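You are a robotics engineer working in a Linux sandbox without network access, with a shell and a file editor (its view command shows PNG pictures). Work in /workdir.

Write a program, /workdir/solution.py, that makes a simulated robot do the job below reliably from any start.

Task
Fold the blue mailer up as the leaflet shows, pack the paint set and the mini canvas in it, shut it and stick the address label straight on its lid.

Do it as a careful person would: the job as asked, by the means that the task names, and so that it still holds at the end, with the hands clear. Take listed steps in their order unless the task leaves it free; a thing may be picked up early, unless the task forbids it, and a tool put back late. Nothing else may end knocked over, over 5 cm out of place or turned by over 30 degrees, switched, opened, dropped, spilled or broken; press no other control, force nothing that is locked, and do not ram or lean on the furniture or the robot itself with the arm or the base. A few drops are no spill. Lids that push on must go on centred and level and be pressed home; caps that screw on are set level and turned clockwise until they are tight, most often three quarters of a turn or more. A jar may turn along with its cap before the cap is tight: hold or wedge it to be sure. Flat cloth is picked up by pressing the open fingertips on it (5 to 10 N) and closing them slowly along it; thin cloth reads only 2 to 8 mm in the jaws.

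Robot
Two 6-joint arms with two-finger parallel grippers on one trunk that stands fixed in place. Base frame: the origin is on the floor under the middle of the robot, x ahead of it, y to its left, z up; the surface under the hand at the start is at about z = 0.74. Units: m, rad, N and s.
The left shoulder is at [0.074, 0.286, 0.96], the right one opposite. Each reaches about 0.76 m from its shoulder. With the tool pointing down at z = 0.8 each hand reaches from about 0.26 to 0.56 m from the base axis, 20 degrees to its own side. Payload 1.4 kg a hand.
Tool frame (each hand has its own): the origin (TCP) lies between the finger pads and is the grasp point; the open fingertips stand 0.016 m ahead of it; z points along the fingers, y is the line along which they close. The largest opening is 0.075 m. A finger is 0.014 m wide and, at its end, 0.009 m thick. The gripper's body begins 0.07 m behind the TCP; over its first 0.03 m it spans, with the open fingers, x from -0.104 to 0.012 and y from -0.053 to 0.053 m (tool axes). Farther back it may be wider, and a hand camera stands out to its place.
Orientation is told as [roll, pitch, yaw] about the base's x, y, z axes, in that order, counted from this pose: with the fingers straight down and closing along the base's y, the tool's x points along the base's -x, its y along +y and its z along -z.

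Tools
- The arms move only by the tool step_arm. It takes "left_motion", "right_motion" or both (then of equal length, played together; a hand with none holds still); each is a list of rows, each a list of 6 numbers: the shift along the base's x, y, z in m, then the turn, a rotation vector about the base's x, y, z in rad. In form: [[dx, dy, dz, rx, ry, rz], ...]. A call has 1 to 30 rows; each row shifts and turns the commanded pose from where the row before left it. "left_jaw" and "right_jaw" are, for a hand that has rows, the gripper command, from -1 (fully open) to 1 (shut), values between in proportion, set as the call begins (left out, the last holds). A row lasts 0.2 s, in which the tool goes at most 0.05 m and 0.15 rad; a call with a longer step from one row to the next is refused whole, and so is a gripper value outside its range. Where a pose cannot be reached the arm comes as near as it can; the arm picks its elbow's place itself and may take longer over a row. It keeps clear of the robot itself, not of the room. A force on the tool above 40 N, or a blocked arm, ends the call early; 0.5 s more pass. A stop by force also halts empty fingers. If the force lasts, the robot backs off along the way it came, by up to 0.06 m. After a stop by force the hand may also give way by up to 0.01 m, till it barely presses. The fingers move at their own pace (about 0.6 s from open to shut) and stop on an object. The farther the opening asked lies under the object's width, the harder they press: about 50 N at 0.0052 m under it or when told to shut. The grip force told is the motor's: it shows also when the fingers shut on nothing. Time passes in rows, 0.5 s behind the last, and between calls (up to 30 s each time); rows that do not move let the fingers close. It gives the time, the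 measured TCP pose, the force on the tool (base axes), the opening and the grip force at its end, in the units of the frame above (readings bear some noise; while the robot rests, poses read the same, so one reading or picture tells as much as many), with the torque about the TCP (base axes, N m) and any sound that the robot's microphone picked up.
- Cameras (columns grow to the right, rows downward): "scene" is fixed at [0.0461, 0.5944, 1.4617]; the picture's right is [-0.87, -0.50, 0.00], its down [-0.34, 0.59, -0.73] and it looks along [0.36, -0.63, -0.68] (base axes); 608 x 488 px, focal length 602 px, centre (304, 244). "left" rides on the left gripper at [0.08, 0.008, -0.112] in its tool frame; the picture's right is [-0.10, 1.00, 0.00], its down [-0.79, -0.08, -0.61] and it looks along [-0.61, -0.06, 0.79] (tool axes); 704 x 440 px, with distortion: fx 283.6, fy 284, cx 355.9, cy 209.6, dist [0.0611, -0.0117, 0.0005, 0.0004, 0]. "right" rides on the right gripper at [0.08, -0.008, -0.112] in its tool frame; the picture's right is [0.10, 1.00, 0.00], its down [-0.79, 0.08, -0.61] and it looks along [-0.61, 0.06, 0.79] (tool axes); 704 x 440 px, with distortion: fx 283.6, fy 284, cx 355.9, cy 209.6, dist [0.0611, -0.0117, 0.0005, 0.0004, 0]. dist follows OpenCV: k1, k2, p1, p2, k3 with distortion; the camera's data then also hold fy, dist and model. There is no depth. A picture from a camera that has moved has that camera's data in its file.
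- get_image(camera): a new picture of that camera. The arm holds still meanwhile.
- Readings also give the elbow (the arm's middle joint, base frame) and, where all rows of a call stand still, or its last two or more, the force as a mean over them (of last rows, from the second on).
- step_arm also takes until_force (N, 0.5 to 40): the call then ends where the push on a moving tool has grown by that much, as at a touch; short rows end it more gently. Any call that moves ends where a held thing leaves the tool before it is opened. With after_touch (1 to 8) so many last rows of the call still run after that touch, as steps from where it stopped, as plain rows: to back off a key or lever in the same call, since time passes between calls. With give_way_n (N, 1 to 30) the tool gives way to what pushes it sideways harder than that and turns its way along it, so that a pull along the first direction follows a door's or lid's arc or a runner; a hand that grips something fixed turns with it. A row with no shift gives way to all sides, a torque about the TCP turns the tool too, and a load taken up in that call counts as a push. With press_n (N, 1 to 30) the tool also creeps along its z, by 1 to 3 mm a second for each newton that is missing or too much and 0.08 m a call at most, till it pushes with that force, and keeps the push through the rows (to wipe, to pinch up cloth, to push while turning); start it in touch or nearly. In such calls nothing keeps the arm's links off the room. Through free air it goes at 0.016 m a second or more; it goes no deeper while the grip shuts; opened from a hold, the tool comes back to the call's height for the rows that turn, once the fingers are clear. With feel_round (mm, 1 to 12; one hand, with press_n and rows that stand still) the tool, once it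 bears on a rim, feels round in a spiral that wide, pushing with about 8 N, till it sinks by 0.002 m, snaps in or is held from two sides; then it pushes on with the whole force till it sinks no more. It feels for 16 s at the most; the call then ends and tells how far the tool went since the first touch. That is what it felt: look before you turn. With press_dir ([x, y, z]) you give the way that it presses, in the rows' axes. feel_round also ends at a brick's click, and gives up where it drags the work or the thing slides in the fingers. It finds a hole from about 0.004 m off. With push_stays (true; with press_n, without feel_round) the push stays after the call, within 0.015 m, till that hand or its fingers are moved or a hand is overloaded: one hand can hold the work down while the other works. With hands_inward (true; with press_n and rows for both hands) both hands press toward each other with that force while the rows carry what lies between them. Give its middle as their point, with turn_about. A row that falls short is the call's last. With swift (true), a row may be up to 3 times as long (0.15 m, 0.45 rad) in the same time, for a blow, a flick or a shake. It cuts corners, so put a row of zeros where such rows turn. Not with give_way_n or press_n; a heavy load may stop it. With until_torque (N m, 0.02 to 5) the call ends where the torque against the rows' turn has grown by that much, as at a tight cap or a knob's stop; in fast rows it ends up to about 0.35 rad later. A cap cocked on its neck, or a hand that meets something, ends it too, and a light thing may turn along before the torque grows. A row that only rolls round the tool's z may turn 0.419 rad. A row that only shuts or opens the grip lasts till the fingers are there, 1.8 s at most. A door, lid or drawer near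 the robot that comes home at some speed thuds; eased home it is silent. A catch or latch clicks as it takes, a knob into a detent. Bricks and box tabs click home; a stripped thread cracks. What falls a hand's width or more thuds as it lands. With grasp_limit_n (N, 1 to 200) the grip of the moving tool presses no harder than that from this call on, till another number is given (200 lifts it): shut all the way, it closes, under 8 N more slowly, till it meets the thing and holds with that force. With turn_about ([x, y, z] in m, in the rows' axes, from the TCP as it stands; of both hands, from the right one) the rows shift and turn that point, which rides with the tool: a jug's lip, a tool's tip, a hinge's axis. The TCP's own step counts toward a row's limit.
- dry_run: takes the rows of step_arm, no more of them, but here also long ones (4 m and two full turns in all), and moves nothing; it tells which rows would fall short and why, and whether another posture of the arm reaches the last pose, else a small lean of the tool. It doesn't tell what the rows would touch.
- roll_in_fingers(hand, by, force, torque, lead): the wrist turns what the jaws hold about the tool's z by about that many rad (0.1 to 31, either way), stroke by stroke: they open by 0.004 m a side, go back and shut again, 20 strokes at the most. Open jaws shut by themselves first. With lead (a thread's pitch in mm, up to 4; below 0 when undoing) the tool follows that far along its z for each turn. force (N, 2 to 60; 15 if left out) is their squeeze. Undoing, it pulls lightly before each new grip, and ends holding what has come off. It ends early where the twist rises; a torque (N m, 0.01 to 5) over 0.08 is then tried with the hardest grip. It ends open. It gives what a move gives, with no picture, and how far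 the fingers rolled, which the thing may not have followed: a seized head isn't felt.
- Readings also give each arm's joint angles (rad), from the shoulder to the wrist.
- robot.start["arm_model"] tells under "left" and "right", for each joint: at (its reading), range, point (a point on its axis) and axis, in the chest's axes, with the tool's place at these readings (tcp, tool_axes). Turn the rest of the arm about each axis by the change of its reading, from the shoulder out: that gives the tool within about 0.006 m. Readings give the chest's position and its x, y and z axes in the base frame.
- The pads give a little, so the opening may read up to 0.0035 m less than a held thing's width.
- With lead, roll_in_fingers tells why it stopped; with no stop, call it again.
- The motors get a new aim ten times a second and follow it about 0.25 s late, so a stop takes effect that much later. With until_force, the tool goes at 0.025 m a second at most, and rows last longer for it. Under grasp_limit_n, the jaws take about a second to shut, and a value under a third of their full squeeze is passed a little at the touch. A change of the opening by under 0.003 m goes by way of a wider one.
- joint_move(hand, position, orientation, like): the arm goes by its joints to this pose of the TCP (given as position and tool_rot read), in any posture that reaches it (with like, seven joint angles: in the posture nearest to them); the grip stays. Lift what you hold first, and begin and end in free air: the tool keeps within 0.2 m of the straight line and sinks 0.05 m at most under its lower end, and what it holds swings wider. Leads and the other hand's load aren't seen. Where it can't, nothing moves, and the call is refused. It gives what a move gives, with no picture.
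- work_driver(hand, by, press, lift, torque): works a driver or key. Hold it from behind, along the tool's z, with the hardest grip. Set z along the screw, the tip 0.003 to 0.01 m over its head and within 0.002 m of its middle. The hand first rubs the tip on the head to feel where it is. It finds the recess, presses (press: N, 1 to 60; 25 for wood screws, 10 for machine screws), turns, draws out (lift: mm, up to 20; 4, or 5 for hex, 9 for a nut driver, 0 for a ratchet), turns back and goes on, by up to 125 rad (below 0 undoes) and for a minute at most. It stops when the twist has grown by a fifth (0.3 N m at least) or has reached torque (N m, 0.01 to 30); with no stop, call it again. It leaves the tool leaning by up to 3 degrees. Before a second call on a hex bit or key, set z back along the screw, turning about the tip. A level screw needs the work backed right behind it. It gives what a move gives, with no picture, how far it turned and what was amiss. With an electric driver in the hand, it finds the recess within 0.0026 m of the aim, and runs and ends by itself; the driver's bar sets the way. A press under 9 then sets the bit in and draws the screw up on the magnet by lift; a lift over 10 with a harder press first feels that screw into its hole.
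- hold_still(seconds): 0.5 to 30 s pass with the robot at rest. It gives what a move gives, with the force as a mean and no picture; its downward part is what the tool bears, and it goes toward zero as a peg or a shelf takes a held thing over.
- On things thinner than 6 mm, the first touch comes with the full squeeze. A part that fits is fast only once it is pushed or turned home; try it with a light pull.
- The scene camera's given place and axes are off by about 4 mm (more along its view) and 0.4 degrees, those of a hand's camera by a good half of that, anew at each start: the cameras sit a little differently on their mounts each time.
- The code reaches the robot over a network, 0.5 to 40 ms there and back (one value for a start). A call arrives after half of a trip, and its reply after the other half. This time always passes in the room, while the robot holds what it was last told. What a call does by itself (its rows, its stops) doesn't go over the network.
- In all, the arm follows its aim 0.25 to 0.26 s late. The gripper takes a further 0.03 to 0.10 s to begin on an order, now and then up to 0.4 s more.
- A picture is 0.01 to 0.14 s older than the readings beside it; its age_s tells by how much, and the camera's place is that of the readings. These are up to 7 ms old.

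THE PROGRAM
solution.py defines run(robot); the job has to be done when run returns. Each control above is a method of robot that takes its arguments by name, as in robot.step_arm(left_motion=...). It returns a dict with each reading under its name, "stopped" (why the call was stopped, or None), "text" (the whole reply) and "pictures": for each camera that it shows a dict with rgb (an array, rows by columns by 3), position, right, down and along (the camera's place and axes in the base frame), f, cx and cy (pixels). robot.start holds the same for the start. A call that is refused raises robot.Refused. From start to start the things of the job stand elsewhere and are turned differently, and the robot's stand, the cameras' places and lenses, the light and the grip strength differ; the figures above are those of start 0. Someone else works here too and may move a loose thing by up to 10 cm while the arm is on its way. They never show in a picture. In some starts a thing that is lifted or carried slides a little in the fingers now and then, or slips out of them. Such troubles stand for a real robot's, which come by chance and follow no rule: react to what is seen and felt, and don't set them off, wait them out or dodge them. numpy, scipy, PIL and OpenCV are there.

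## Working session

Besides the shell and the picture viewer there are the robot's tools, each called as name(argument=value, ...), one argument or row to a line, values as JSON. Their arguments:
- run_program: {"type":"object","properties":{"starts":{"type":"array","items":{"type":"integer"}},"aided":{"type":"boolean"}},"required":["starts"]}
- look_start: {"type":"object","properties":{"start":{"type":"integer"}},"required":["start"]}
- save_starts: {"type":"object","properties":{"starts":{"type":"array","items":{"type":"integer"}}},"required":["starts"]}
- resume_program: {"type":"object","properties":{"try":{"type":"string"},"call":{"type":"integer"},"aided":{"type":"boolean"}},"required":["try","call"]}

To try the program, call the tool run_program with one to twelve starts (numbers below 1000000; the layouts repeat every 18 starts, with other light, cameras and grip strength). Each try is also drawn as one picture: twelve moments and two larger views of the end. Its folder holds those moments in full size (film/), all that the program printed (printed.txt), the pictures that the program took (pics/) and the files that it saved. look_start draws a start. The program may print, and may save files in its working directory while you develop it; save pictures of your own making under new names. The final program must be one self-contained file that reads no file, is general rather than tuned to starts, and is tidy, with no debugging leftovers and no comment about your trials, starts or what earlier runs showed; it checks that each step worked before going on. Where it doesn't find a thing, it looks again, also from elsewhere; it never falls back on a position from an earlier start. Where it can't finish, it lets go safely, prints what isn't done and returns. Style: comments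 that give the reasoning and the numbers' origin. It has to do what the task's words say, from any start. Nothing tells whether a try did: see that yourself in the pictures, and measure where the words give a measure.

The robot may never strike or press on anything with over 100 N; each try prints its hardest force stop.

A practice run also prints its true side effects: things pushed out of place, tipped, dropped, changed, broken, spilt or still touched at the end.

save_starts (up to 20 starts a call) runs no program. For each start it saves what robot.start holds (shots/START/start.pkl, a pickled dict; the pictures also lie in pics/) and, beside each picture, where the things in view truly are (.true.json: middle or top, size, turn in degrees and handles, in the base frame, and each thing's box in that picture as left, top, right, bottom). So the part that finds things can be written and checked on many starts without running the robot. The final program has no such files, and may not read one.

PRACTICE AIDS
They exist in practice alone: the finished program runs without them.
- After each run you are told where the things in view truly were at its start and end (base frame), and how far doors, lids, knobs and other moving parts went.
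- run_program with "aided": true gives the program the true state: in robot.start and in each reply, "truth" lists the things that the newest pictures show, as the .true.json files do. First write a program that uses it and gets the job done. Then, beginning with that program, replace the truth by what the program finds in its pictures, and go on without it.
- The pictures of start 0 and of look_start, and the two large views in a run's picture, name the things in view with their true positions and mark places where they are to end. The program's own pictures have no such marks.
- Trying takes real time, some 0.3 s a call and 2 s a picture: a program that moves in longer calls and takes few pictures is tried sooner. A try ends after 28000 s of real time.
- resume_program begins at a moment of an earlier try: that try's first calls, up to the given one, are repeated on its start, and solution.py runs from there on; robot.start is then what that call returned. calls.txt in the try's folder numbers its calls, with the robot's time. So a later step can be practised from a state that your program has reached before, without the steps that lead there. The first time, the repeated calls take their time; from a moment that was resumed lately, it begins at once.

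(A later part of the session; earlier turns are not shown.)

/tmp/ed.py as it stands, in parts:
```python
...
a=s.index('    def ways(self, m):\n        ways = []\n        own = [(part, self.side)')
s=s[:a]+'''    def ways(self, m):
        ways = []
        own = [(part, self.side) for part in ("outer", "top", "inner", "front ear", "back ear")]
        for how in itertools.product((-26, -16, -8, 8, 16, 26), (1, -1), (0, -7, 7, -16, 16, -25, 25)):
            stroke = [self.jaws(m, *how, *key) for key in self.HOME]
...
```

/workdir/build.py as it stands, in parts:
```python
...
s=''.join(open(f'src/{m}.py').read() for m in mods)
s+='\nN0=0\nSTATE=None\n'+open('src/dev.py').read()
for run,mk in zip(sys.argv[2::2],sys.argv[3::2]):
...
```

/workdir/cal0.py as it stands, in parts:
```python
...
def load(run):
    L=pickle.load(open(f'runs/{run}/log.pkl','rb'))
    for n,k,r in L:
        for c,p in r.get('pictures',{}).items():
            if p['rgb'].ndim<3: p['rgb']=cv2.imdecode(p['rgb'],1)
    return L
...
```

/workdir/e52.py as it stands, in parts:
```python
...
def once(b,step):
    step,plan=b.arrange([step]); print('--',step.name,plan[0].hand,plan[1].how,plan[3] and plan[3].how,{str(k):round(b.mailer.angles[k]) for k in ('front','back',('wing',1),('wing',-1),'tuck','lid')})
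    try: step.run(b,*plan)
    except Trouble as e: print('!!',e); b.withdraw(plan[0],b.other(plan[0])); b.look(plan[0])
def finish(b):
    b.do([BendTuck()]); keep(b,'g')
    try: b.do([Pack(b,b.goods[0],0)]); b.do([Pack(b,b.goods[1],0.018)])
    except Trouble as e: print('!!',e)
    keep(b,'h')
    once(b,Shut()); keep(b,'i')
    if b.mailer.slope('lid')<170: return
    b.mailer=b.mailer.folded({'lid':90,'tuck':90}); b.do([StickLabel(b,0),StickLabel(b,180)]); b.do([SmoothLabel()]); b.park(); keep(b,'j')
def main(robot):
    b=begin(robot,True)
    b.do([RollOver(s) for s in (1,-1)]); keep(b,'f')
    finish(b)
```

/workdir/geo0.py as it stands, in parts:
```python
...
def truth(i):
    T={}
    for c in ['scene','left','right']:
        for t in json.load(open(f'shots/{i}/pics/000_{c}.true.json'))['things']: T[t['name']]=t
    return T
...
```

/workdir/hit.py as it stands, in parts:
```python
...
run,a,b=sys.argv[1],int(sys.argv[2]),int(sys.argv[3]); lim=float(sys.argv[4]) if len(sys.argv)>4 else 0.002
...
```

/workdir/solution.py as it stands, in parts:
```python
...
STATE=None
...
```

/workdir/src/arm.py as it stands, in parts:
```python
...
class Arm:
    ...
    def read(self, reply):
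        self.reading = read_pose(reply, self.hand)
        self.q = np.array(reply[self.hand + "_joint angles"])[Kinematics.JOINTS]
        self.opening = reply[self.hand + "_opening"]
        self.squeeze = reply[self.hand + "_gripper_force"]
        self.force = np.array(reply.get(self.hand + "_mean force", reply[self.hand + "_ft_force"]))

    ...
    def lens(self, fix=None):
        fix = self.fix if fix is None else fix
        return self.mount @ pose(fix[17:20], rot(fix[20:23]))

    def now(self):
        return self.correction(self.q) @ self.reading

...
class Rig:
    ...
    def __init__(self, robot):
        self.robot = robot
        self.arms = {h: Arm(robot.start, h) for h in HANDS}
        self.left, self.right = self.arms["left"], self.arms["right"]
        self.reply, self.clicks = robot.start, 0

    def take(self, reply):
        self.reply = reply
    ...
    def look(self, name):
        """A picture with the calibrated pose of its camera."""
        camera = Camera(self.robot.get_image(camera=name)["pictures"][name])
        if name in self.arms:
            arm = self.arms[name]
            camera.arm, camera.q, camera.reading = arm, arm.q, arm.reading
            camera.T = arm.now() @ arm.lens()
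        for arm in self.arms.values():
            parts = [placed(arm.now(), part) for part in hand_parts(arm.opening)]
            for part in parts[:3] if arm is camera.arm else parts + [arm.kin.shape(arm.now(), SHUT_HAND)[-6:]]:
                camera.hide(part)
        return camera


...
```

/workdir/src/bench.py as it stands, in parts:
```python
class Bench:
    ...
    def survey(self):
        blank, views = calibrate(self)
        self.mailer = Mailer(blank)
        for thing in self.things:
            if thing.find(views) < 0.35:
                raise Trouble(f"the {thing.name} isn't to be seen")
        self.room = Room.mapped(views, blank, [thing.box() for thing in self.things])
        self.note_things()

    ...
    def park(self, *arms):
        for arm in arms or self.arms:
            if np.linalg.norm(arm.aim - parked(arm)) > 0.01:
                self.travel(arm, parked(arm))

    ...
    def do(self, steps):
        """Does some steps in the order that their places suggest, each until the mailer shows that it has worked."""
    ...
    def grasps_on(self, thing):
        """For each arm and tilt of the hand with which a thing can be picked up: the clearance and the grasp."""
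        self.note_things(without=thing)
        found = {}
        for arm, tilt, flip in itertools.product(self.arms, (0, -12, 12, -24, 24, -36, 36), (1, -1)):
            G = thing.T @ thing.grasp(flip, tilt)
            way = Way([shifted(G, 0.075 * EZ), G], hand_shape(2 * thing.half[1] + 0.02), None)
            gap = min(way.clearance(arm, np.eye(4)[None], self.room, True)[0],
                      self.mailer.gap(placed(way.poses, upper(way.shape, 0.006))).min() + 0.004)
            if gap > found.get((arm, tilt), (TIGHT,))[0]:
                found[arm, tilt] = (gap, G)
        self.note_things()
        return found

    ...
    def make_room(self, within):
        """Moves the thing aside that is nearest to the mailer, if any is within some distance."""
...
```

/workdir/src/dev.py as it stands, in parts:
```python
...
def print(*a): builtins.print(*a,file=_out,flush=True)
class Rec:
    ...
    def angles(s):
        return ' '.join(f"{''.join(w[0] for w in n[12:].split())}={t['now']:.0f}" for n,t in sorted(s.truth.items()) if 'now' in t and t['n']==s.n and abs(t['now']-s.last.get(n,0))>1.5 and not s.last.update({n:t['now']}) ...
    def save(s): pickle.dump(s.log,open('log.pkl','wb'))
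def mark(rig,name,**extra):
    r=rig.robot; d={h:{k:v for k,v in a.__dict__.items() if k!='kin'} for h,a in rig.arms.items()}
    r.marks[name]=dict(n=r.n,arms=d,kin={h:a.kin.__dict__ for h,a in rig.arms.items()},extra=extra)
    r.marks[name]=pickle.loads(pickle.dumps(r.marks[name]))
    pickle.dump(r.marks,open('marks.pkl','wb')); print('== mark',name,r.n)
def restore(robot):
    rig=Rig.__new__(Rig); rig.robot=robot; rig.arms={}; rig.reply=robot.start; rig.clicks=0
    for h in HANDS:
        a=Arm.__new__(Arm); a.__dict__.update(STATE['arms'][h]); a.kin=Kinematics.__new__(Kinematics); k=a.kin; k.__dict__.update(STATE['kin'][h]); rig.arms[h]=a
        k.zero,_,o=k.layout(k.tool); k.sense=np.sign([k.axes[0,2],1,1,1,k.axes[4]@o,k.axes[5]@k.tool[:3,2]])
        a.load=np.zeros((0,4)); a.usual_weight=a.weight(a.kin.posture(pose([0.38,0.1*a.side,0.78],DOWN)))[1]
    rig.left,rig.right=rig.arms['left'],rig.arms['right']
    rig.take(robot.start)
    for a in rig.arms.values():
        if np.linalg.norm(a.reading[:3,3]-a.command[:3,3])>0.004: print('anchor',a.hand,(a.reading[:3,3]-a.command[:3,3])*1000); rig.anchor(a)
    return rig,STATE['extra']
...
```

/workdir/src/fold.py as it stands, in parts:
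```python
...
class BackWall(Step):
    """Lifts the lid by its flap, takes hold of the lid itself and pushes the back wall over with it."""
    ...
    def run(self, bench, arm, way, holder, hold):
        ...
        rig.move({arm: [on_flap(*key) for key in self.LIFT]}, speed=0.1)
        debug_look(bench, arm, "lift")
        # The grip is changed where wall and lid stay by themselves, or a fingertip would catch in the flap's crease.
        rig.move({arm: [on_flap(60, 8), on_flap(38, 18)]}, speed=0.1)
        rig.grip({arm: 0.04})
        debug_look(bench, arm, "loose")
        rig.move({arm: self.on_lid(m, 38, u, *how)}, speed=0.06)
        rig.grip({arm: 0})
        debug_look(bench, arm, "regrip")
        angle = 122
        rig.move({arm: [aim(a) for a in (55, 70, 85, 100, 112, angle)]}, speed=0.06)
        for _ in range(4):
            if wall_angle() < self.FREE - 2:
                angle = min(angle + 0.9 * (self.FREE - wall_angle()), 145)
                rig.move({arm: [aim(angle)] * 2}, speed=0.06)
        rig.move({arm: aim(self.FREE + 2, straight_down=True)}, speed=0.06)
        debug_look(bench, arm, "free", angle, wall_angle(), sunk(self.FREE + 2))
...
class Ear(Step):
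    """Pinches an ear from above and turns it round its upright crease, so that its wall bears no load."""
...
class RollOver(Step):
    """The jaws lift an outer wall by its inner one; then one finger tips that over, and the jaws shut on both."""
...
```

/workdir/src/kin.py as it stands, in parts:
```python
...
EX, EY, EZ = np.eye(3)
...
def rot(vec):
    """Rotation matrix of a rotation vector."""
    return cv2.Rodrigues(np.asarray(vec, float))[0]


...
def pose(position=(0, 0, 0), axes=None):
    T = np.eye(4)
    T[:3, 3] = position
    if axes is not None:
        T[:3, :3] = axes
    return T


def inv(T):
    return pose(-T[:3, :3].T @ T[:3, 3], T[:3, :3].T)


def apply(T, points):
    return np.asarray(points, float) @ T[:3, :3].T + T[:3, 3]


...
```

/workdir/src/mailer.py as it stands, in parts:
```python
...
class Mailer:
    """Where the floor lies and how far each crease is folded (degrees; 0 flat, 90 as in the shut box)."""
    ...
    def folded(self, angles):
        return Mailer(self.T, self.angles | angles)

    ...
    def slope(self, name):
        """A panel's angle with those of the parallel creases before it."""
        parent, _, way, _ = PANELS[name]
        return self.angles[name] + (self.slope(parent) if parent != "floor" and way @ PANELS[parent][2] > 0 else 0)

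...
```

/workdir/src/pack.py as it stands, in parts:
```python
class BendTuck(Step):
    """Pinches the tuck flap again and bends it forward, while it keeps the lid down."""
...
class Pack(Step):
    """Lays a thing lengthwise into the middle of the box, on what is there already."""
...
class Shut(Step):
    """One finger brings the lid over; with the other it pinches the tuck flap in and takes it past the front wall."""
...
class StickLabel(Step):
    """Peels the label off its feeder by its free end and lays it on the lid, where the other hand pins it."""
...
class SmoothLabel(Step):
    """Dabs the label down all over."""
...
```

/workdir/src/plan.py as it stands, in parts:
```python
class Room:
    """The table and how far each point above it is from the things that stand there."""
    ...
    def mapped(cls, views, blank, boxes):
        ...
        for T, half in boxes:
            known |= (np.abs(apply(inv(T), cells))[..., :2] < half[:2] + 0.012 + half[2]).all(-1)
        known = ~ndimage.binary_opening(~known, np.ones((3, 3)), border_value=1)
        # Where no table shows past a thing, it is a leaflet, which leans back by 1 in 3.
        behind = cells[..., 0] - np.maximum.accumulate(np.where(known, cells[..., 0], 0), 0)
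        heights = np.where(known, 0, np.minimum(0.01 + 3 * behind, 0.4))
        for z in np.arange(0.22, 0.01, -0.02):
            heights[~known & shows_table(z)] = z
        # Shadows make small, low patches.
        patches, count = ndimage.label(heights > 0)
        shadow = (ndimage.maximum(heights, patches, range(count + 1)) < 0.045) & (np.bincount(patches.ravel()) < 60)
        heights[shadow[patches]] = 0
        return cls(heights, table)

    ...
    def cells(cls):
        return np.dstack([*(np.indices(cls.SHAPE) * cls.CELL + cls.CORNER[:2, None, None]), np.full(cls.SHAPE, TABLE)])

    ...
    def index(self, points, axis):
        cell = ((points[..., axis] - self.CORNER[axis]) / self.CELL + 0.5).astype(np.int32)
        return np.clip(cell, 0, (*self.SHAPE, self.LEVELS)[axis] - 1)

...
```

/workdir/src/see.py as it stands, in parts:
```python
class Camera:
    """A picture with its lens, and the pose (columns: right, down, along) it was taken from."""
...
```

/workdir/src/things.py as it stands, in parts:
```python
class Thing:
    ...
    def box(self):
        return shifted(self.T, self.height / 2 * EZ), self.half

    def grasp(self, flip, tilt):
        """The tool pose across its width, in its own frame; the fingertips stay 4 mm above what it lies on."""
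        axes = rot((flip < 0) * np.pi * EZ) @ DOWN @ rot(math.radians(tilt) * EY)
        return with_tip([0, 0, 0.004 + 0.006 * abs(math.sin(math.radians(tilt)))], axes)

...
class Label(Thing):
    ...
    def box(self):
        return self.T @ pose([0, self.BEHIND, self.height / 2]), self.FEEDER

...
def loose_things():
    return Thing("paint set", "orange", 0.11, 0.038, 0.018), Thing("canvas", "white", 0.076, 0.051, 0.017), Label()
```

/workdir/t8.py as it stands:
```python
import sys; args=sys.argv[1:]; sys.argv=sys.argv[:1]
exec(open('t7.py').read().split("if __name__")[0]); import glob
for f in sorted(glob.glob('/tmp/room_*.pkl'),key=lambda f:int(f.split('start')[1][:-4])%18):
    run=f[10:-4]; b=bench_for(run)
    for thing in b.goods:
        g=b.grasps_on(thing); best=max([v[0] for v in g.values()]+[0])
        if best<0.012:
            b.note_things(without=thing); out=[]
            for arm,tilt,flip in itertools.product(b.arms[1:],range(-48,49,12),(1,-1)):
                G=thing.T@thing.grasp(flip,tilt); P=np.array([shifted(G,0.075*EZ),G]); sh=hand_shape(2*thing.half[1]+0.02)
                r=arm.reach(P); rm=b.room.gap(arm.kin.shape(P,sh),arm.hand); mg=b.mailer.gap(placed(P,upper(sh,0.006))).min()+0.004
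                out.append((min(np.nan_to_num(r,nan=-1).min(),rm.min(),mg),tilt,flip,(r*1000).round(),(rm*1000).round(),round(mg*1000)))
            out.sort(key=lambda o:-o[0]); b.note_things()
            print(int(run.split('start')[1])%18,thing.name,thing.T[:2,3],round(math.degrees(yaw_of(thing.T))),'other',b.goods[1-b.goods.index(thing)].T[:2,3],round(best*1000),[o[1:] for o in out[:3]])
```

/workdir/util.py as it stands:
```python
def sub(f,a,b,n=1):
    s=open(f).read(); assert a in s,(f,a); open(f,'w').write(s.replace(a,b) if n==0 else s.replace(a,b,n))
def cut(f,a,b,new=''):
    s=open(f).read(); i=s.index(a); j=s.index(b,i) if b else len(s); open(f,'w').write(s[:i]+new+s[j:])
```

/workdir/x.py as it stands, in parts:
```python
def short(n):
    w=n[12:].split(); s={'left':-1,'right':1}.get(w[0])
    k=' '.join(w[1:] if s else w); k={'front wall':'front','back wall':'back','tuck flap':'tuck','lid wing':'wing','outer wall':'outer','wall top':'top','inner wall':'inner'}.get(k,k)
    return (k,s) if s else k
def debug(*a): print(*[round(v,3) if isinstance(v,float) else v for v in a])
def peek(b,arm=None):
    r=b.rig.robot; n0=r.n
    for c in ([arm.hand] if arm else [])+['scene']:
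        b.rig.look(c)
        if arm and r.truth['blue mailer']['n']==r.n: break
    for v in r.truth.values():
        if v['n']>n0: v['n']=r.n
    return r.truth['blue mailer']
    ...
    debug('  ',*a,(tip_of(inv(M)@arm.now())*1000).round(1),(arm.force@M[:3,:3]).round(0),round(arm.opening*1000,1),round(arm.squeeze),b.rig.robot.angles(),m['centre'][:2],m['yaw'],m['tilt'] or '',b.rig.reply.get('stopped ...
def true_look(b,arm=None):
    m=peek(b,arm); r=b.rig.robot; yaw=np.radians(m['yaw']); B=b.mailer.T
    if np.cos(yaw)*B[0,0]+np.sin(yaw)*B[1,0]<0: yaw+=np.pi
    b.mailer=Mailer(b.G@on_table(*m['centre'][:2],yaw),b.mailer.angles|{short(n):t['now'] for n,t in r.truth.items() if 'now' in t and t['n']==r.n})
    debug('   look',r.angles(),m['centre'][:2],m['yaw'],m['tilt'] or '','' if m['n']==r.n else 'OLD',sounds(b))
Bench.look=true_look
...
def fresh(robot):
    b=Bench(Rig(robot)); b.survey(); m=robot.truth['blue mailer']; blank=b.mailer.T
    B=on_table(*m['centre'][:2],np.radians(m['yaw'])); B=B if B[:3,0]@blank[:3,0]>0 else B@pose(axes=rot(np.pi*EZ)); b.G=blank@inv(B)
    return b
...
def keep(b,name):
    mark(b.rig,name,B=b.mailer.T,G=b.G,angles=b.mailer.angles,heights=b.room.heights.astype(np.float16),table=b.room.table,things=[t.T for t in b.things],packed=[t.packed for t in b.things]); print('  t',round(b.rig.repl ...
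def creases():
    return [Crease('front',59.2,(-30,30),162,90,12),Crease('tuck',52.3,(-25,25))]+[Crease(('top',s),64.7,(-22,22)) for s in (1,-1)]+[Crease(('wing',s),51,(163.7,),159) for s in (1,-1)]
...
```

View /workdir/pics/z.png

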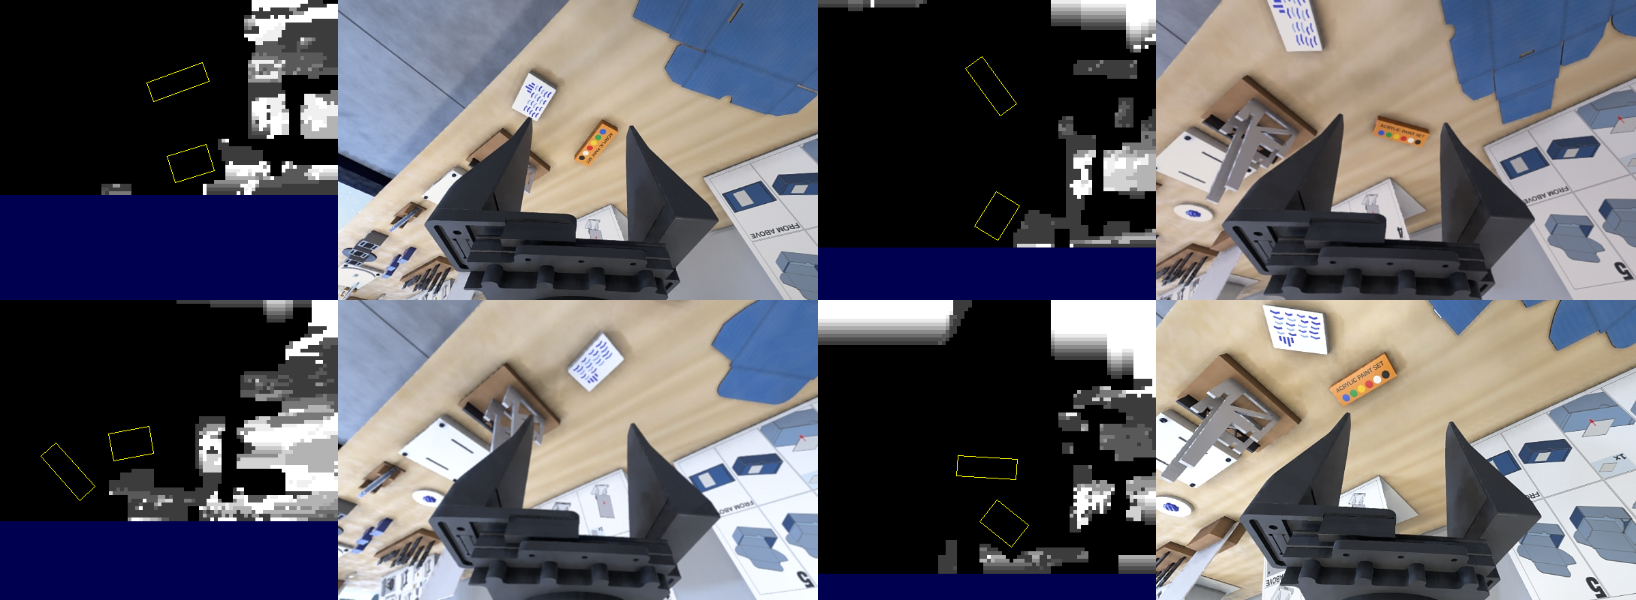

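```bash
cd /workdir; python3 - <<'EOF'
from util import *
sub('src/plan.py','''        # Shadows make small, low patches.
        patches, count = ndimage.label(heights > 0)
        shadow = (ndimage.maximum(heights, patches, range(count + 1)) < 0.045) & (np.bincount(patches.ravel()) < 60)
        heights[shadow[patches]] = 0
''','''        # Shadows make low patches: small ones, and some beside the loose things.
        patches, count = ndimage.label(heights > 0)
        shadow = (ndimage.maximum(heights, patches, range(count + 1)) < 0.045) & (np.bincount(patches.ravel()) < 60)
        heights[shadow[patches]] = 0
        for T, half in boxes:
            heights[(heights < 0.045) & (np.abs(apply(inv(T), cells))[..., :2] < half[:2] + 0.045).all(-1)] = 0
''')
sub('src/bench.py','''        for arm, tilt, flip in itertools.product(self.arms, (0, -12, 12, -24, 24, -36, 36), (1, -1)):
            G = thing.T @ thing.grasp(flip, tilt)
''','''        # The jaws square a thing up that lies a little askew between them.
        for arm, tilt, flip, skew in itertools.product(self.arms, (0, -12, 12, -24, 24, -36, 36), (1, -1), (0, -0.25, 0.25)):
            G = thing.T @ pose(axes=rot(skew * EZ)) @ thing.grasp(flip, tilt)
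''')
sub('src/bench.py','''.min() + 0.004)
            if gap > found''','''.min() + 0.004)
            gap = min(gap, 0.01) if skew else gap
            if gap > found''')
EOF
cat > /tmp/fix.py <<'EOF'
import sys; sys.argv=sys.argv[:1]
exec(open('t7.py').read().split("if __name__")[0]); import glob
for f in glob.glob('/tmp/room_*.pkl'):
    blank,heights,tb,Ts=pickle.load(open(f,'rb')); cells=Room.cells()
    for t,T in zip(loose_things(),Ts):
        t.T=T; T,half=t.box(); heights[(heights < 0.045) & (np.abs(apply(inv(T), cells))[..., :2] < half[:2] + 0.045).all(-1)] = 0
    pickle.dump((blank,heights,tb,Ts),open(f,'wb'))
EOF
python3 /tmp/fix.py; cp /tmp/room_*.pkl rooms/;  python3 t8.py 2>&1 | sed 's/array//g; s/  */ /g'
cat > t7all.sh <<'EOF'
(timeout 1560 python3 t7.py 073_start2 073_start5 073_start11 074_start0 074_start1 081_start21 081_start24 081_start25 081_start27 > /tmp/a.txt 2>&1 &  timeout 1560 python3 t7.py 073_start12 074_start4 074_start8 074_start10 074_start14 074_start15 081_start31 081_start34 081_start35 > /tmp/b.txt 2>&1; wait)
cat /tmp/a.txt /tmp/b.txt | tr -d '\n' | sed 's/ 0[78][134]_/\n/g' | sed -E 's/<[a-z]* flap>//g; s/<label[^>]*>/<label>/; s/ slide [lr] (\([^)]*\)|[a-z]*) [0-9]*/./g; s/aside ([a-z])[a-z ]*\[[^]]*\] \[[^]]*\] [a-z]* -?[0-9]*/A\1/g; s/ +/ /g; s/<front ear in>/fe/g; s/<back ear in>/be/g; s/<side wall over>/R/g; s/<back wall>/B/; s/< pack the ([a-z])[^>]*>/P\1/g' | cut -c1-220
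EOF
```

```text
9 canvas [ 0.36 -0.43] 107 other [ 0.51 -0.41] 5 [(24, 1, ([8., 8.]), ([ 2., -1.]), 72), (12, 1, ([-1., -1.]), ([2., 2.]), 93), (-12, -1, ([90., 92.]), ([ -8., -11.]), 128)]
10 canvas [ 0.26 -0.41] 148 other [ 0.5 -0.4] 8 [(0, -1, ([79., 69.]), ([16., -6.]), 146), (12, -1, ([62., 89.]), ([22., -6.]), 148), (24, -1, ([41., 64.]), ([23., -6.]), 149)]
17 canvas [ 0.24 -0.42] 51 other [ 0.35 -0.39] 10 [(24, 1, ([74., 71.]), ([19., 8.]), 54), (12, 1, ([68., 60.]), ([19., 4.]), 71), (-12, 1, ([61., 49.]), ([4., 2.]), 110)]
```

```bash
cd /workdir; python3 - <<'EOF'
from util import *
sub('x.py','''def peek(b,arm=None):
    r=b.rig.robot; n0=r.n
    for c in ([arm.hand] if arm else [])+['scene']:
        b.rig.look(c)
        if arm and r.truth['blue mailer']['n']==r.n: break
''','''def peek(b,arm=None,both=False):
    r=b.rig.robot; n0=r.n; r.cams=[]
    for c in ([arm.hand] if arm else [])+['scene']:
        cam=b.rig.look(c); r.cams.append((r.n,c,cam.T,np.packbits(cam.hidden)))
        if arm and r.truth['blue mailer']['n']==r.n and not both: break
''')
sub('x.py','''    m=peek(b,arm); r=b.rig.robot; yaw=np.radians(m['yaw']); B=b.mailer.T
''','''    m=peek(b,arm,True); r=b.rig.robot; yaw=np.radians(m['yaw']); B=b.mailer.T; before=b.mailer
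''')
sub('x.py','''    debug('   look',r.angles()''','''    import sys
    LOOKS.append(dict(cams=r.cams,before=(before.T,before.angles),after=(b.mailer.T,b.mailer.angles),tilt=m['tilt'],by=sys._getframe(1).f_code.co_qualname,seen=[short(n) for n,t in r.truth.items() if 'now' in t and t['n']==r.n],G=b.G))
    debug('   look',r.angles()''')
sub('x.py','def true_look','LOOKS=[]\ndef true_look')
sub('x.py',"b.survey(); m=robot","b.survey(); LOOKS.append(dict(scene=b.scene,things=[t.T for t in b.things])); m=robot")
sub('src/dev.py',"    def save(s): pickle.dump(s.log,open('log.pkl','wb'))","    def save(s): pickle.dump(s.log,open('log.pkl','wb')); pickle.dump(LOOKS,open('looks.pkl','wb'))")
sub('src/bench.py','''        self.mailer = Mailer(blank)
''','''        self.mailer, self.scene = Mailer(blank), views[0].T
        self.rig.scene = self.scene
''')
sub('src/bench.py','''        self.mailer, self.scene = Mailer(blank), views[0].T
        self.rig.scene = self.scene
''','''        self.mailer, self.rig.scene = Mailer(blank), views[0].T
''')
sub('x.py',"scene=b.scene","scene=b.rig.scene")
sub('src/arm.py','''        self.reply, self.clicks = robot.start, 0
''','''        self.reply, self.clicks = robot.start, 0
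        self.scene = Camera(robot.start["pictures"]["scene"]).T
''')
sub('src/arm.py','''            camera.T = arm.now() @ arm.lens()
''','''            camera.T = arm.now() @ arm.lens()
        else:
            camera.T = self.scene
''')
sub('src/dev.py',"rig.clicks=0","rig.clicks=0; rig.scene=STATE['scene']")
sub('src/dev.py',"extra=extra)","extra=extra,scene=rig.scene)")
s=open('e52.py').read()
s=s[:s.index('def finish')]+'''def finish(b):
    b.do([BendTuck()]); keep(b,'g')
    try: b.do([Pack(b,b.goods[0],0)]); b.do([Pack(b,b.goods[1],0.018)])
    except Trouble as e: print('!!',e)
    keep(b,'h')
    for _ in range(2):
        if b.mailer.slope('lid')<170: once(b,Shut())
    keep(b,'i')
    if b.mailer.slope('lid')<170: return
    b.mailer=b.mailer.folded({'lid':90,'tuck':90}); b.do([StickLabel(b,0),StickLabel(b,180)]); b.do([SmoothLabel()]); b.park(); keep(b,'j')
def main(robot):
    b=fresh(robot); keep(b,'a')
    while b.make_room(0.03): pass
    b.do(creases()); keep(b,'b')
    b.do([Ear('front',s) for s in (1,-1)])
    b.do([BackWall()]); keep(b,'c')
    b.do([Ear('back',s) for s in (1,-1)]); keep(b,'d')
    b.do([RollOver(s) for s in (1,-1)]); keep(b,'f')
    finish(b)
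'''
open('e53.py','w').write(s)
import re
s=open('src/fold.py').read()
for k in ('"lift"','"loose"','"regrip"','"free"',"'ear'","'held'"):
    s=re.sub(r' +debug_look\(bench, arm, %s.*\n'%k,'',s)
open('src/fold.py','w').write(s)
EOF
grep -n debug_look src/fold.py; grep -n "def Rec\|__setattr__\|__getattr__" src/dev.py; ./b e53; nohup bash t7all.sh > t7all.txt 2>&1 &
```

```text
301:        debug_look(bench, arm, "back", angle, wall_angle(), sunk(angle))
502:            debug_look(bench, arm, 'clamp')
504:            debug_look(bench, arm, 'drag')
518:            debug_look(bench, arm, 'pressed')
14:    def __getattr__(s,name):
```

run_program(
  starts=[36,38,39,40,41,42,43,44,46,47,49,52],
  aided=true,
)

```text
start 36: the program ran to its end; ended at 1238 s after 867 calls; force stops 12, the hardest at 63 N; side effects: none; picture: runs/083_start36/film.png
truly, at the start (base frame, m): blue mailer middle [0.345, -0.013, 0.742], turned -101.0 degrees; paint set middle [0.382, -0.266, 0.751], turned 119.0 degrees; blue mailer inside top [0.349, -0.014, 0.743], turned -101.0 degrees; mini canvas middle [0.498, -0.33, 0.748], turned 44.0 degrees; address label middle [0.452, 0.339, 0.815], turned -77.0 degrees; blue mailer right wall top middle [0.316, -0.161, 0.742], turned to -0.0 degrees (shut 90.0, open 0.0); blue mailer right back ear middle [0.4, -0.132, 0.741], turned to 0.0 degrees (shut 90.0, open 0.0); blue mailer right outer wall middle [0.322, -0.129, 0.742], turned to 0.0 degrees (shut 90.0, open 0.0); blue mailer right inner wall middle [0.31, -0.192, 0.742], turned to -0.0 degrees (shut 90.0, open 0.0); blue mailer right lid wing middle [0.479, -0.139, 0.741], turned to 0.0 degrees (shut 90.0, open 0.0); blue mailer right front ear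 middle [0.249, -0.102, 0.742], turned to -0.0 degrees (shut 90.0, open 0.0); blue mailer left front ear middle [0.289, 0.106, 0.742], turned to -0.0 degrees (shut 90.0, open 0.0); blue mailer front wall middle [0.268, 0.002, 0.742], turned to -0.0 degrees (shut 90.0, open 0.0); blue mailer back wall middle [0.422, -0.028, 0.741], turned to 0.0 degrees (shut 90.0, open 0.0); blue mailer left outer wall middle [0.367, 0.103, 0.742], turned to -0.0 degrees (shut 90.0, open 0.0); blue mailer left wall top middle [0.374, 0.135, 0.742], turned to -0.0 degrees (shut 90.0, open 0.0)
truly, at the end (base frame, m): blue mailer middle [0.401, -0.119, 0.741], turned 75.0 degrees; paint set middle [0.491, -0.422, 0.749], turned 150.0 degrees; blue mailer inside top [0.397, -0.118, 0.743], turned 75.0 degrees; mini canvas middle [0.498, -0.33, 0.748], turned 44.0 degrees; address label middle [0.452, 0.339, 0.815], turned -77.0 degrees; blue mailer right wall top middle [0.423, -0.037, 0.8], turned to 91.3 degrees (shut 90.0, open 0.0); blue mailer right back ear middle [0.395, -0.03, 0.771], turned to 89.4 degrees (shut 90.0, open 0.0); blue mailer right outer wall middle [0.424, -0.034, 0.771], turned to 89.5 degrees (shut 90.0, open 0.0); blue mailer right inner wall middle [0.422, -0.041, 0.772], turned to 88.0 degrees (shut 90.0, open 0.0); blue mailer right lid wing middle [0.341, -0.025, 0.843], turned to 95.4 degrees (shut 90.0, open 0.0); blue mailer right front ear middle [0.45, -0.045, 0.77], turned to 89.4 degrees (shut 90.0, open 0.0); blue mailer back wall middle [0.352, -0.106, 0.771], turned to 87.0 degrees (shut 90.0, open 0.0); blue mailer lid middle [0.311, -0.095, 0.824], turned to -56.6 degrees (shut 90.0, open 0.0); blue mailer front wall middle [0.448, -0.132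, 0.771], turned to 89.6 degrees (shut 90.0, open 0.0); blue mailer tuck flap middle [0.256, -0.08, 0.868], turned to 20.2 degrees (shut 90.0, open 0.0); blue mailer left wall top middle [0.378, -0.202, 0.8], turned to 93.2 degrees (shut 90.0, open 0.0)
truly, parts that move: blue mailer right wall top turns from 90 (shut) to 0 (open) degrees: -0 at the start, -0 to 95.1 on the way, 91.3 at the end; blue mailer right back ear turns from 90 (shut) to 0 (open) degrees: 0 at the start, -78.5 to 89.6 on the way, 89.4 at the end; blue mailer right outer wall turns from 90 (shut) to 0 (open) degrees: 0 at the start, -0.3 to 90.1 on the way, 89.5 at the end; blue mailer right inner wall turns from 90 (shut) to 0 (open) degrees: -0 at the start, -0.5 to 112.2 on the way, 88 at the end; blue mailer right lid wing turns from 90 (shut) to 0 (open) degrees: 0 at the start, 0 to 161.8 on the way, 95.4 at the end; blue mailer right front ear turns from 90 (shut) to 0 (open) degrees: -0 at the start, -77.7 to 144.7 on the way, 89.4 at the end; blue mailer left front ear turns from 90 (shut) to 0 (open) degrees: -0 at the start, -77.7 to 146.1 on the way, 89.4 at the end; blue mailer front wall turns from 90 (shut) to 0 (open) degrees: -0 at the start, -0 to 160.8 on the way, 89.6 at the end
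EXC

start 38: the program ran to its end; ended at 966 s after 680 calls; force stops 4, the hardest at 42 N; side effects: post mailer on the floor; picture: runs/083_start38/film.png
truly, at the start (base frame, m): blue mailer middle [0.362, -0.122, 0.742], turned -110.0 degrees; paint set middle [0.399, -0.403, 0.749], turned 56.0 degrees; blue mailer inside top [0.365, -0.123, 0.743], turned -110.0 degrees; mini canvas middle [0.26, -0.441, 0.748], turned -75.0 degrees; address label middle [0.471, 0.217, 0.815], turned -59.0 degrees; blue mailer left front ear middle [0.326, 0.005, 0.742], turned to -0.0 degrees (shut 90.0, open 0.0); blue mailer front wall middle [0.288, -0.095, 0.742], turned to -0.0 degrees (shut 90.0, open 0.0); blue mailer left outer wall middle [0.403, -0.011, 0.742], turned to -0.0 degrees (shut 90.0, open 0.0); blue mailer left wall top middle [0.414, 0.02, 0.742], turned to -0.0 degrees (shut 90.0, open 0.0); blue mailer left inner wall middle [0.425, 0.05, 0.742], turned to -0.0 degrees (shut 90.0, open 0.0); blue mailer right inner wall middle [0.298, -0.293, 0.742], turned to -0.0 degrees (shut 90.0, open 0.0); blue mailer right wall top middle [0.309, -0.263, 0.742], turned to -0.0 degrees (shut 90.0, open 0.0); blue mailer right front ear middle [0.252, -0.195, 0.742], turned to -0.0 degrees (shut 90.0, open 0.0); blue mailer right outer wall middle [0.321, -0.232, 0.742], turned to -0.0 degrees (shut 90.0, open 0.0); blue mailer left back ear middle [0.471, -0.049, 0.742], turned to -0.0 degrees (shut 90.0, open 0.0); blue mailer back wall middle [0.435, -0.149, 0.742], turned to -0.0 degrees (shut 90.0, open 0.0)
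truly, at the end (base frame, m): blue mailer middle [0.375, 0.392, 0.05], turned -163.0 degrees; paint set middle [0.399, -0.403, 0.749], turned 56.0 degrees; mini canvas middle [0.26, -0.441, 0.748], turned -75.0 degrees; address label middle [0.471, 0.217, 0.815], turned -59.0 degrees; leaflet middle [0.717, -0.194, 0.873], turned -94.0 degrees; label feeder middle [0.512, 0.242, 0.777], turned -59.0 degrees; easel cheek middle [0.331, -0.558, 0.827], turned -90.0 degrees; easel cheek middle [0.331, -0.6, 0.827], turned -90.0 degrees; easel parts holder middle [0.33, -0.6, 0.749], turned -90.0 degrees
truly, parts that move: blue mailer left front ear turns from 90 (shut) to 0 (open) degrees: -0 at the start, -69.4 to 143.2 on the way, 84.3 at the end; blue mailer front wall turns from 90 (shut) to 0 (open) degrees: -0 at the start, -0 to 158.6 on the way, 87.9 at the end; blue mailer left outer wall turns from 90 (shut) to 0 (open) degrees: -0 at the start, -0.3 to 2.1 on the way, 0.9 at the end; blue mailer left wall top turns from 90 (shut) to 0 (open) degrees: -0 at the start, -0 to 84.8 on the way, 41.8 at the end; blue mailer left inner wall turns from 90 (shut) to 0 (open) degrees: -0 at the start, -0.9 to 71.4 on the way, 36 at the end; blue mailer right inner wall turns from 90 (shut) to 0 (open) degrees: -0 at the start, -0.5 to 123.2 on the way, 96.8 at the end; blue mailer right wall top turns from 90 (shut) to 0 (open) degrees: -0 at the start, -0.7 to 70.4 on the way, 31.3 at the end; blue mailer right front ear turns from 90 (shut) to 0 (open) degrees: -0 at the start, -69.4 to 142.9 on the way, 88.4 at the end
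EXC

start 39: the program did not end by itself; ended at 72 s after 69 calls; force stops 0; side effects: none; picture: runs/083_start39/film.png
truly, at the start (base frame, m): blue mailer middle [0.438, -0.005, 0.742], turned 53.0 degrees; paint set middle [0.485, -0.377, 0.749], turned -128.0 degrees; blue mailer inside top [0.435, -0.002, 0.743], turned 53.0 degrees; mini canvas middle [0.346, -0.29, 0.748], turned 64.0 degrees; address label middle [0.406, 0.266, 0.815], turned -107.0 degrees; blue mailer lid middle [0.314, 0.089, 0.742], turned to -0.0 degrees (shut 90.0, open 0.0); blue mailer left inner wall middle [0.327, -0.15, 0.742], turned to -0.0 degrees (shut 90.0, open 0.0); blue mailer tuck flap middle [0.255, 0.133, 0.742], turned to 0.0 degrees (shut 90.0, open 0.0); blue mailer left wall top middle [0.347, -0.125, 0.742], turned to -0.0 degrees (shut 90.0, open 0.0); blue mailer right lid wing middle [0.373, 0.168, 0.742], turned to -0.0 degrees (shut 90.0, open 0.0); blue mailer back wall middle [0.375, 0.043, 0.742], turned to -0.0 degrees (shut 90.0, open 0.0); blue mailer left outer wall middle [0.366, -0.099, 0.742], turned to -0.0 degrees (shut 90.0, open 0.0); blue mailer left front ear middle [0.435, -0.136, 0.742], turned to -0.0 degrees (shut 90.0, open 0.0); blue mailer left lid wing middle [0.255, 0.011, 0.742], turned to -0.0 degrees (shut 90.0, open 0.0); blue mailer right back ear middle [0.44, 0.126, 0.742], turned to -0.0 degrees (shut 90.0, open 0.0); blue mailer left back ear middle [0.312, -0.043, 0.742], turned to -0.0 degrees (shut 90.0, open 0.0)
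truly, at the end (base frame, m): blue mailer middle [0.438, -0.005, 0.742], turned 53.0 degrees; paint set middle [0.485, -0.377, 0.749], turned -128.0 degrees; blue mailer inside top [0.435, -0.002, 0.743], turned 53.0 degrees; mini canvas middle [0.346, -0.29, 0.748], turned 64.0 degrees; address label middle [0.406, 0.266, 0.815], turned -107.0 degrees; easel cheek middle [0.381, -0.508, 0.827], turned -90.0 degrees; easel cheek middle [0.381, -0.55, 0.827], turned -90.0 degrees; easel parts holder middle [0.38, -0.55, 0.749], turned -90.0 degrees; cross bar middle [0.38, -0.592, 0.764], turned 0.0 degrees; label feeder middle [0.452, 0.252, 0.777], turned -107.0 degrees; blue mailer left inner wall middle [0.327, -0.15, 0.742], turned to -0.0 degrees (shut 90.0, open 0.0); blue mailer right lid wing middle [0.373, 0.168, 0.742], turned to -0.0 degrees (shut 90.0, open 0.0); blue mailer tuck flap middle [0.255, 0.133, 0.742], turned to 0.0 degrees (shut 90.0, open 0.0); blue mailer left wall top middle [0.347, -0.125, 0.742], turned to -0.0 degrees (shut 90.0, open 0.0); blue mailer left front ear middle [0.435, -0.136, 0.742], turned to -0.0 degrees (shut 90.0, open 0.0); blue mailer lid middle [0.314, 0.089, 0.742], turned to -0.0 degrees (shut 90.0, open 0.0)
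truly, parts that move: blue mailer lid turns from 90 (shut) to 0 (open) degrees: -0 at the start, -0 to -0 on the way, -0 at the end; blue mailer left inner wall turns from 90 (shut) to 0 (open) degrees: -0 at the start, -0 to -0 on the way, -0 at the end; blue mailer tuck flap turns from 90 (shut) to 0 (open) degrees: 0 at the start, 0 to 0 on the way, 0 at the end; blue mailer left wall top turns from 90 (shut) to 0 (open) degrees: -0 at the start, -0 to -0 on the way, -0 at the end; blue mailer right lid wing turns from 90 (shut) to 0 (open) degrees: -0 at the start, -0 to -0 on the way, -0 at the end; blue mailer back wall turns from 90 (shut) to 0 (open) degrees: -0 at the start, -0 to -0 on the way, -0 at the end; blue mailer left outer wall turns from 90 (shut) to 0 (open) degrees: -0 at the start, -0 to -0 on the way, -0 at the end; blue mailer left front ear turns from 90 (shut) to 0 (open) degrees: -0 at the start, -0 to -0 on the way, -0 at the end

start 40: the program did not end by itself; ended at 75 s after 71 calls; force stops 0; side effects: none; picture: runs/083_start40/film.png
truly, at the start (base frame, m): blue mailer middle [0.295, -0.082, 0.741], turned -79.0 degrees; paint set middle [0.488, -0.398, 0.749], turned -180.0 degrees; blue mailer inside top [0.298, -0.081, 0.743], turned -79.0 degrees; mini canvas middle [0.471, -0.295, 0.748], turned 128.0 degrees; address label middle [0.465, 0.283, 0.815], turned -108.0 degrees; blue mailer left wall top middle [0.267, 0.066, 0.741], turned to -0.0 degrees (shut 90.0, open 0.0); blue mailer right inner wall middle [0.328, -0.262, 0.741], turned to -0.0 degrees (shut 90.0, open 0.0); blue mailer left outer wall middle [0.273, 0.034, 0.741], turned to -0.0 degrees (shut 90.0, open 0.0); blue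 mailer left inner wall middle [0.261, 0.098, 0.741], turned to -0.0 degrees (shut 90.0, open 0.0); blue mailer right wall top middle [0.322, -0.23, 0.741], turned to -0.0 degrees (shut 90.0, open 0.0); blue mailer right outer wall middle [0.316, -0.198, 0.741], turned to -0.0 degrees (shut 90.0, open 0.0); blue mailer left back ear middle [0.351, 0.037, 0.741], turned to 0.0 degrees (shut 90.0, open 0.0); blue mailer left front ear middle [0.199, 0.009, 0.741], turned to -0.0 degrees (shut 90.0, open 0.0); blue mailer right back ear middle [0.39, -0.172, 0.741], turned to 0.0 degrees (shut 90.0, open 0.0); blue mailer right front ear middle [0.238, -0.2, 0.741], turned to -0.0 degrees (shut 90.0, open 0.0); blue mailer left lid wing middle [0.429, 0.043, 0.741], turned to 0.0 degrees (shut 90.0, open 0.0)
truly, at the end (base frame, m): blue mailer middle [0.295, -0.082, 0.741], turned -79.0 degrees; paint set middle [0.488, -0.398, 0.749], turned -180.0 degrees; blue mailer inside top [0.298, -0.081, 0.743], turned -79.0 degrees; mini canvas middle [0.471, -0.295, 0.748], turned 128.0 degrees; address label middle [0.465, 0.283, 0.815], turned -108.0 degrees; easel cheek middle [0.331, -0.508, 0.827], turned -90.0 degrees; easel cheek middle [0.331, -0.55, 0.827], turned -90.0 degrees; easel parts holder middle [0.33, -0.55, 0.749], turned -90.0 degrees; cross bar middle [0.33, -0.592, 0.764], turned 0.0 degrees; blue mailer right inner wall middle [0.328, -0.262, 0.741], turned to -0.0 degrees (shut 90.0, open 0.0); blue mailer right wall top middle [0.322, -0.23, 0.741], turned to -0.0 degrees (shut 90.0, open 0.0); blue mailer right front ear middle [0.238, -0.2, 0.741], turned to -0.0 degrees (shut 90.0, open 0.0); blue mailer right outer wall middle [0.316, -0.198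, 0.741], turned to -0.0 degrees (shut 90.0, open 0.0); label feeder middle [0.511, 0.269, 0.777], turned -108.0 degrees; blue mailer right back ear middle [0.39, -0.172, 0.741], turned to 0.0 degrees (shut 90.0, open 0.0); blue mailer left inner wall middle [0.261, 0.098, 0.741], turned to -0.0 degrees (shut 90.0, open 0.0)
truly, parts that move: blue mailer left wall top turns from 90 (shut) to 0 (open) degrees: -0 at the start, -0 to -0 on the way, -0 at the end; blue mailer right inner wall turns from 90 (shut) to 0 (open) degrees: -0 at the start, -0 to -0 on the way, -0 at the end; blue mailer left outer wall turns from 90 (shut) to 0 (open) degrees: -0 at the start, -0 to -0 on the way, -0 at the end; blue mailer left inner wall turns from 90 (shut) to 0 (open) degrees: -0 at the start, -0 to -0 on the way, -0 at the end; blue mailer right wall top turns from 90 (shut) to 0 (open) degrees: -0 at the start, -0 to -0 on the way, -0 at the end; blue mailer right outer wall turns from 90 (shut) to 0 (open) degrees: -0 at the start, -0 to -0 on the way, -0 at the end; blue mailer left back ear turns from 90 (shut) to 0 (open) degrees: 0 at the start, 0 to 0 on the way, 0 at the end; blue mailer left front ear turns from 90 (shut) to 0 (open) degrees: -0 at the start, -0 to -0 on the way, -0 at the end

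start 41: the program ran to its end; ended at 1031 s after 735 calls; force stops 5, the hardest at 40 N; side effects: post mailer flap is still touched; picture: runs/083_start41/film.png
truly, at the start (base frame, m): blue mailer middle [0.421, 0.09, 0.741], turned -123.0 degrees; paint set middle [0.453, -0.285, 0.749], turned 134.0 degrees; blue mailer inside top [0.425, 0.088, 0.743], turned -123.0 degrees; mini canvas middle [0.441, -0.152, 0.748], turned 21.0 degrees; address label middle [0.399, 0.395, 0.815], turned -87.0 degrees; blue mailer right inner wall middle [0.322, -0.063, 0.741], turned to -0.0 degrees (shut 90.0, open 0.0); blue mailer right wall top middle [0.34, -0.036, 0.741], turned to -0.0 degrees (shut 90.0, open 0.0); blue mailer right outer wall middle [0.358, -0.009, 0.741], turned to -0.0 degrees (shut 90.0, open 0.0); blue mailer right back ear middle [0.429, -0.041, 0.741], turned to 0.0 degrees (shut 90.0, open 0.0); blue mailer right front ear middle [0.299, 0.043, 0.741], turned to -0.0 degrees (shut 90.0, open 0.0); blue mailer right lid wing middle [0.499, -0.076, 0.741], turned to 0.0 degrees (shut 90.0, open 0.0); blue mailer front wall middle [0.356, 0.133, 0.741], turned to 0.0 degrees (shut 90.0, open 0.0); blue mailer left front ear middle [0.414, 0.221, 0.741], turned to -0.0 degrees (shut 90.0, open 0.0); blue mailer back wall middle [0.488, 0.048, 0.741], turned to -0.0 degrees (shut 90.0, open 0.0); blue mailer lid middle [0.552, 0.006, 0.741], turned to -0.0 degrees (shut 90.0, open 0.0); blue mailer left outer wall middle [0.485, 0.19, 0.741], turned to -0.0 degrees (shut 90.0, open 0.0)
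truly, at the end (base frame, m): blue mailer middle [0.258, 0.052, 0.734], turned -123.0 degrees; paint set middle [0.261, 0.049, 0.746], turned -122.0 degrees; blue mailer inside top [0.261, 0.049, 0.736], turned -123.0 degrees; mini canvas middle [0.259, 0.048, 0.763], turned 59.0 degrees; address label middle [0.399, 0.395, 0.815], turned -87.0 degrees; blue mailer tuck flap middle [0.243, 0.039, 0.891], turned to 86.1 degrees (shut 90.0, open 0.0); blue mailer lid middle [0.274, 0.025, 0.847], turned to -2.4 degrees (shut 90.0, open 0.0); blue mailer left lid wing middle [0.298, 0.102, 0.853], turned to 88.1 degrees (shut 90.0, open 0.0); blue mailer right lid wing middle [0.214, -0.031, 0.834], turned to 80.5 degrees (shut 90.0, open 0.0); blue mailer left wall top middle [0.291, 0.123, 0.802], turned to 92.9 degrees (shut 90.0, open 0.0); blue mailer left back ear middle [0.32, 0.108, 0.777], turned to 89.4 degrees (shut 90.0, open 0.0); blue mailer left outer wall middle [0.299, 0.126, 0.774], turned to 89.5 degrees (shut 90.0, open 0.0); blue mailer back wall middle [0.291, 0.025, 0.772], turned to 91.3 degrees (shut 90.0, open 0.0); blue mailer left inner wall middle [0.295, 0.12, 0.774], turned to 86.4 degrees (shut 90.0, open 0.0); blue mailer right wall top middle [0.2, -0.02, 0.781], turned to 92.4 degrees (shut 90.0, open 0.0); blue mailer right inner wall middle [0.208, -0.016, 0.754], turned to 86.9 degrees (shut 90.0, open 0.0)
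truly, parts that move: blue mailer right inner wall turns from 90 (shut) to 0 (open) degrees: -0 at the start, -0.4 to 110.5 on the way, 86.9 at the end; blue mailer right wall top turns from 90 (shut) to 0 (open) degrees: -0 at the start, -0 to 93.7 on the way, 92.4 at the end; blue mailer right outer wall turns from 90 (shut) to 0 (open) degrees: -0 at the start, -0.4 to 90.4 on the way, 89.5 at the end; blue mailer right back ear turns from 90 (shut) to 0 (open) degrees: 0 at the start, -78.8 to 146.5 on the way, 89.4 at the end; blue mailer right front ear turns from 90 (shut) to 0 (open) degrees: -0 at the start, -69.8 to 141.8 on the way, 89.4 at the end; blue mailer right lid wing turns from 90 (shut) to 0 (open) degrees: 0 at the start, 0 to 161.8 on the way, 80.5 at the end; blue mailer front wall turns from 90 (shut) to 0 (open) degrees: 0 at the start, 0 to 158.3 on the way, 86.7 at the end; blue mailer left front ear turns from 90 (shut) to 0 (open) degrees: -0 at the start, -69.8 to 144.4 on the way, 89.4 at the end
EXC

start 42: the program ran to its end; ended at 1038 s after 736 calls; force stops 2, the hardest at 45 N; side effects: none; picture: runs/083_start42/film.png
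truly, at the start (base frame, m): blue mailer middle [0.296, -0.065, 0.741], turned -103.0 degrees; paint set middle [0.489, -0.286, 0.749], turned 37.0 degrees; blue mailer inside top [0.3, -0.066, 0.743], turned -103.0 degrees; mini canvas middle [0.348, -0.342, 0.748], turned -163.0 degrees; address label middle [0.437, 0.217, 0.815], turned -102.0 degrees; blue mailer left front ear middle [0.244, 0.056, 0.741], turned to -0.0 degrees (shut 90.0, open 0.0); blue mailer left outer wall middle [0.322, 0.05, 0.741], turned to -0.0 degrees (shut 90.0, open 0.0); blue mailer left wall top middle [0.329, 0.082, 0.741], turned to -0.0 degrees (shut 90.0, open 0.0); blue mailer front wall middle [0.22, -0.047, 0.741], turned to 0.0 degrees (shut 90.0, open 0.0); blue mailer left inner wall middle [0.336, 0.114, 0.741], turned to -0.0 degrees (shut 90.0, open 0.0); blue mailer left back ear middle [0.394, 0.022, 0.741], turned to 0.0 degrees (shut 90.0, open 0.0); blue mailer back wall middle [0.373, -0.082, 0.741], turned to -0.0 degrees (shut 90.0, open 0.0); blue mailer right back ear middle [0.348, -0.185, 0.741], turned to 0.0 degrees (shut 90.0, open 0.0); blue mailer right wall top middle [0.263, -0.212, 0.741], turned to -0.0 degrees (shut 90.0, open 0.0); blue mailer right outer wall middle [0.27, -0.18, 0.741], turned to -0.0 degrees (shut 90.0, open 0.0); blue mailer right inner wall middle [0.256, -0.243, 0.741], turned to -0.0 degrees (shut 90.0, open 0.0)
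truly, at the end (base frame, m): blue mailer middle [0.424, -0.035, 0.741], turned 118.0 degrees; paint set middle [0.416, -0.037, 0.752], turned 120.0 degrees; blue mailer inside top [0.421, -0.036, 0.743], turned 118.0 degrees; mini canvas middle [0.415, -0.033, 0.769], turned 121.0 degrees; address label middle [0.437, 0.217, 0.815], turned -102.0 degrees; blue mailer tuck flap middle [0.408, -0.043, 0.896], turned to 86.0 degrees (shut 90.0, open 0.0); blue mailer left lid wing middle [0.439, -0.115, 0.847], turned to 87.8 degrees (shut 90.0, open 0.0); blue mailer lid middle [0.383, -0.056, 0.848], turned to 0.7 degrees (shut 90.0, open 0.0); blue mailer right lid wing middle [0.366, 0.023, 0.847], turned to 87.7 degrees (shut 90.0, open 0.0); blue mailer left wall top middle [0.464, -0.11, 0.8], turned to 93.7 degrees (shut 90.0, open 0.0); blue mailer left outer wall middle [0.465, -0.113, 0.771], turned to 89.5 degrees (shut 90.0, open 0.0); blue mailer left inner wall middle [0.462, -0.107, 0.771], turned to 85.6 degrees (shut 90.0, open 0.0); blue mailer left front ear middle [0.49, -0.096, 0.771], turned to 89.4 degrees (shut 90.0, open 0.0); blue mailer right wall top middle [0.384, 0.041, 0.8], turned to 91.9 degrees (shut 90.0, open 0.0); blue mailer back wall middle [0.381, -0.057, 0.771], turned to 91.3 degrees (shut 90.0, open 0.0); blue mailer right inner wall middle [0.386, 0.037, 0.772], turned to 87.4 degrees (shut 90.0, open 0.0)
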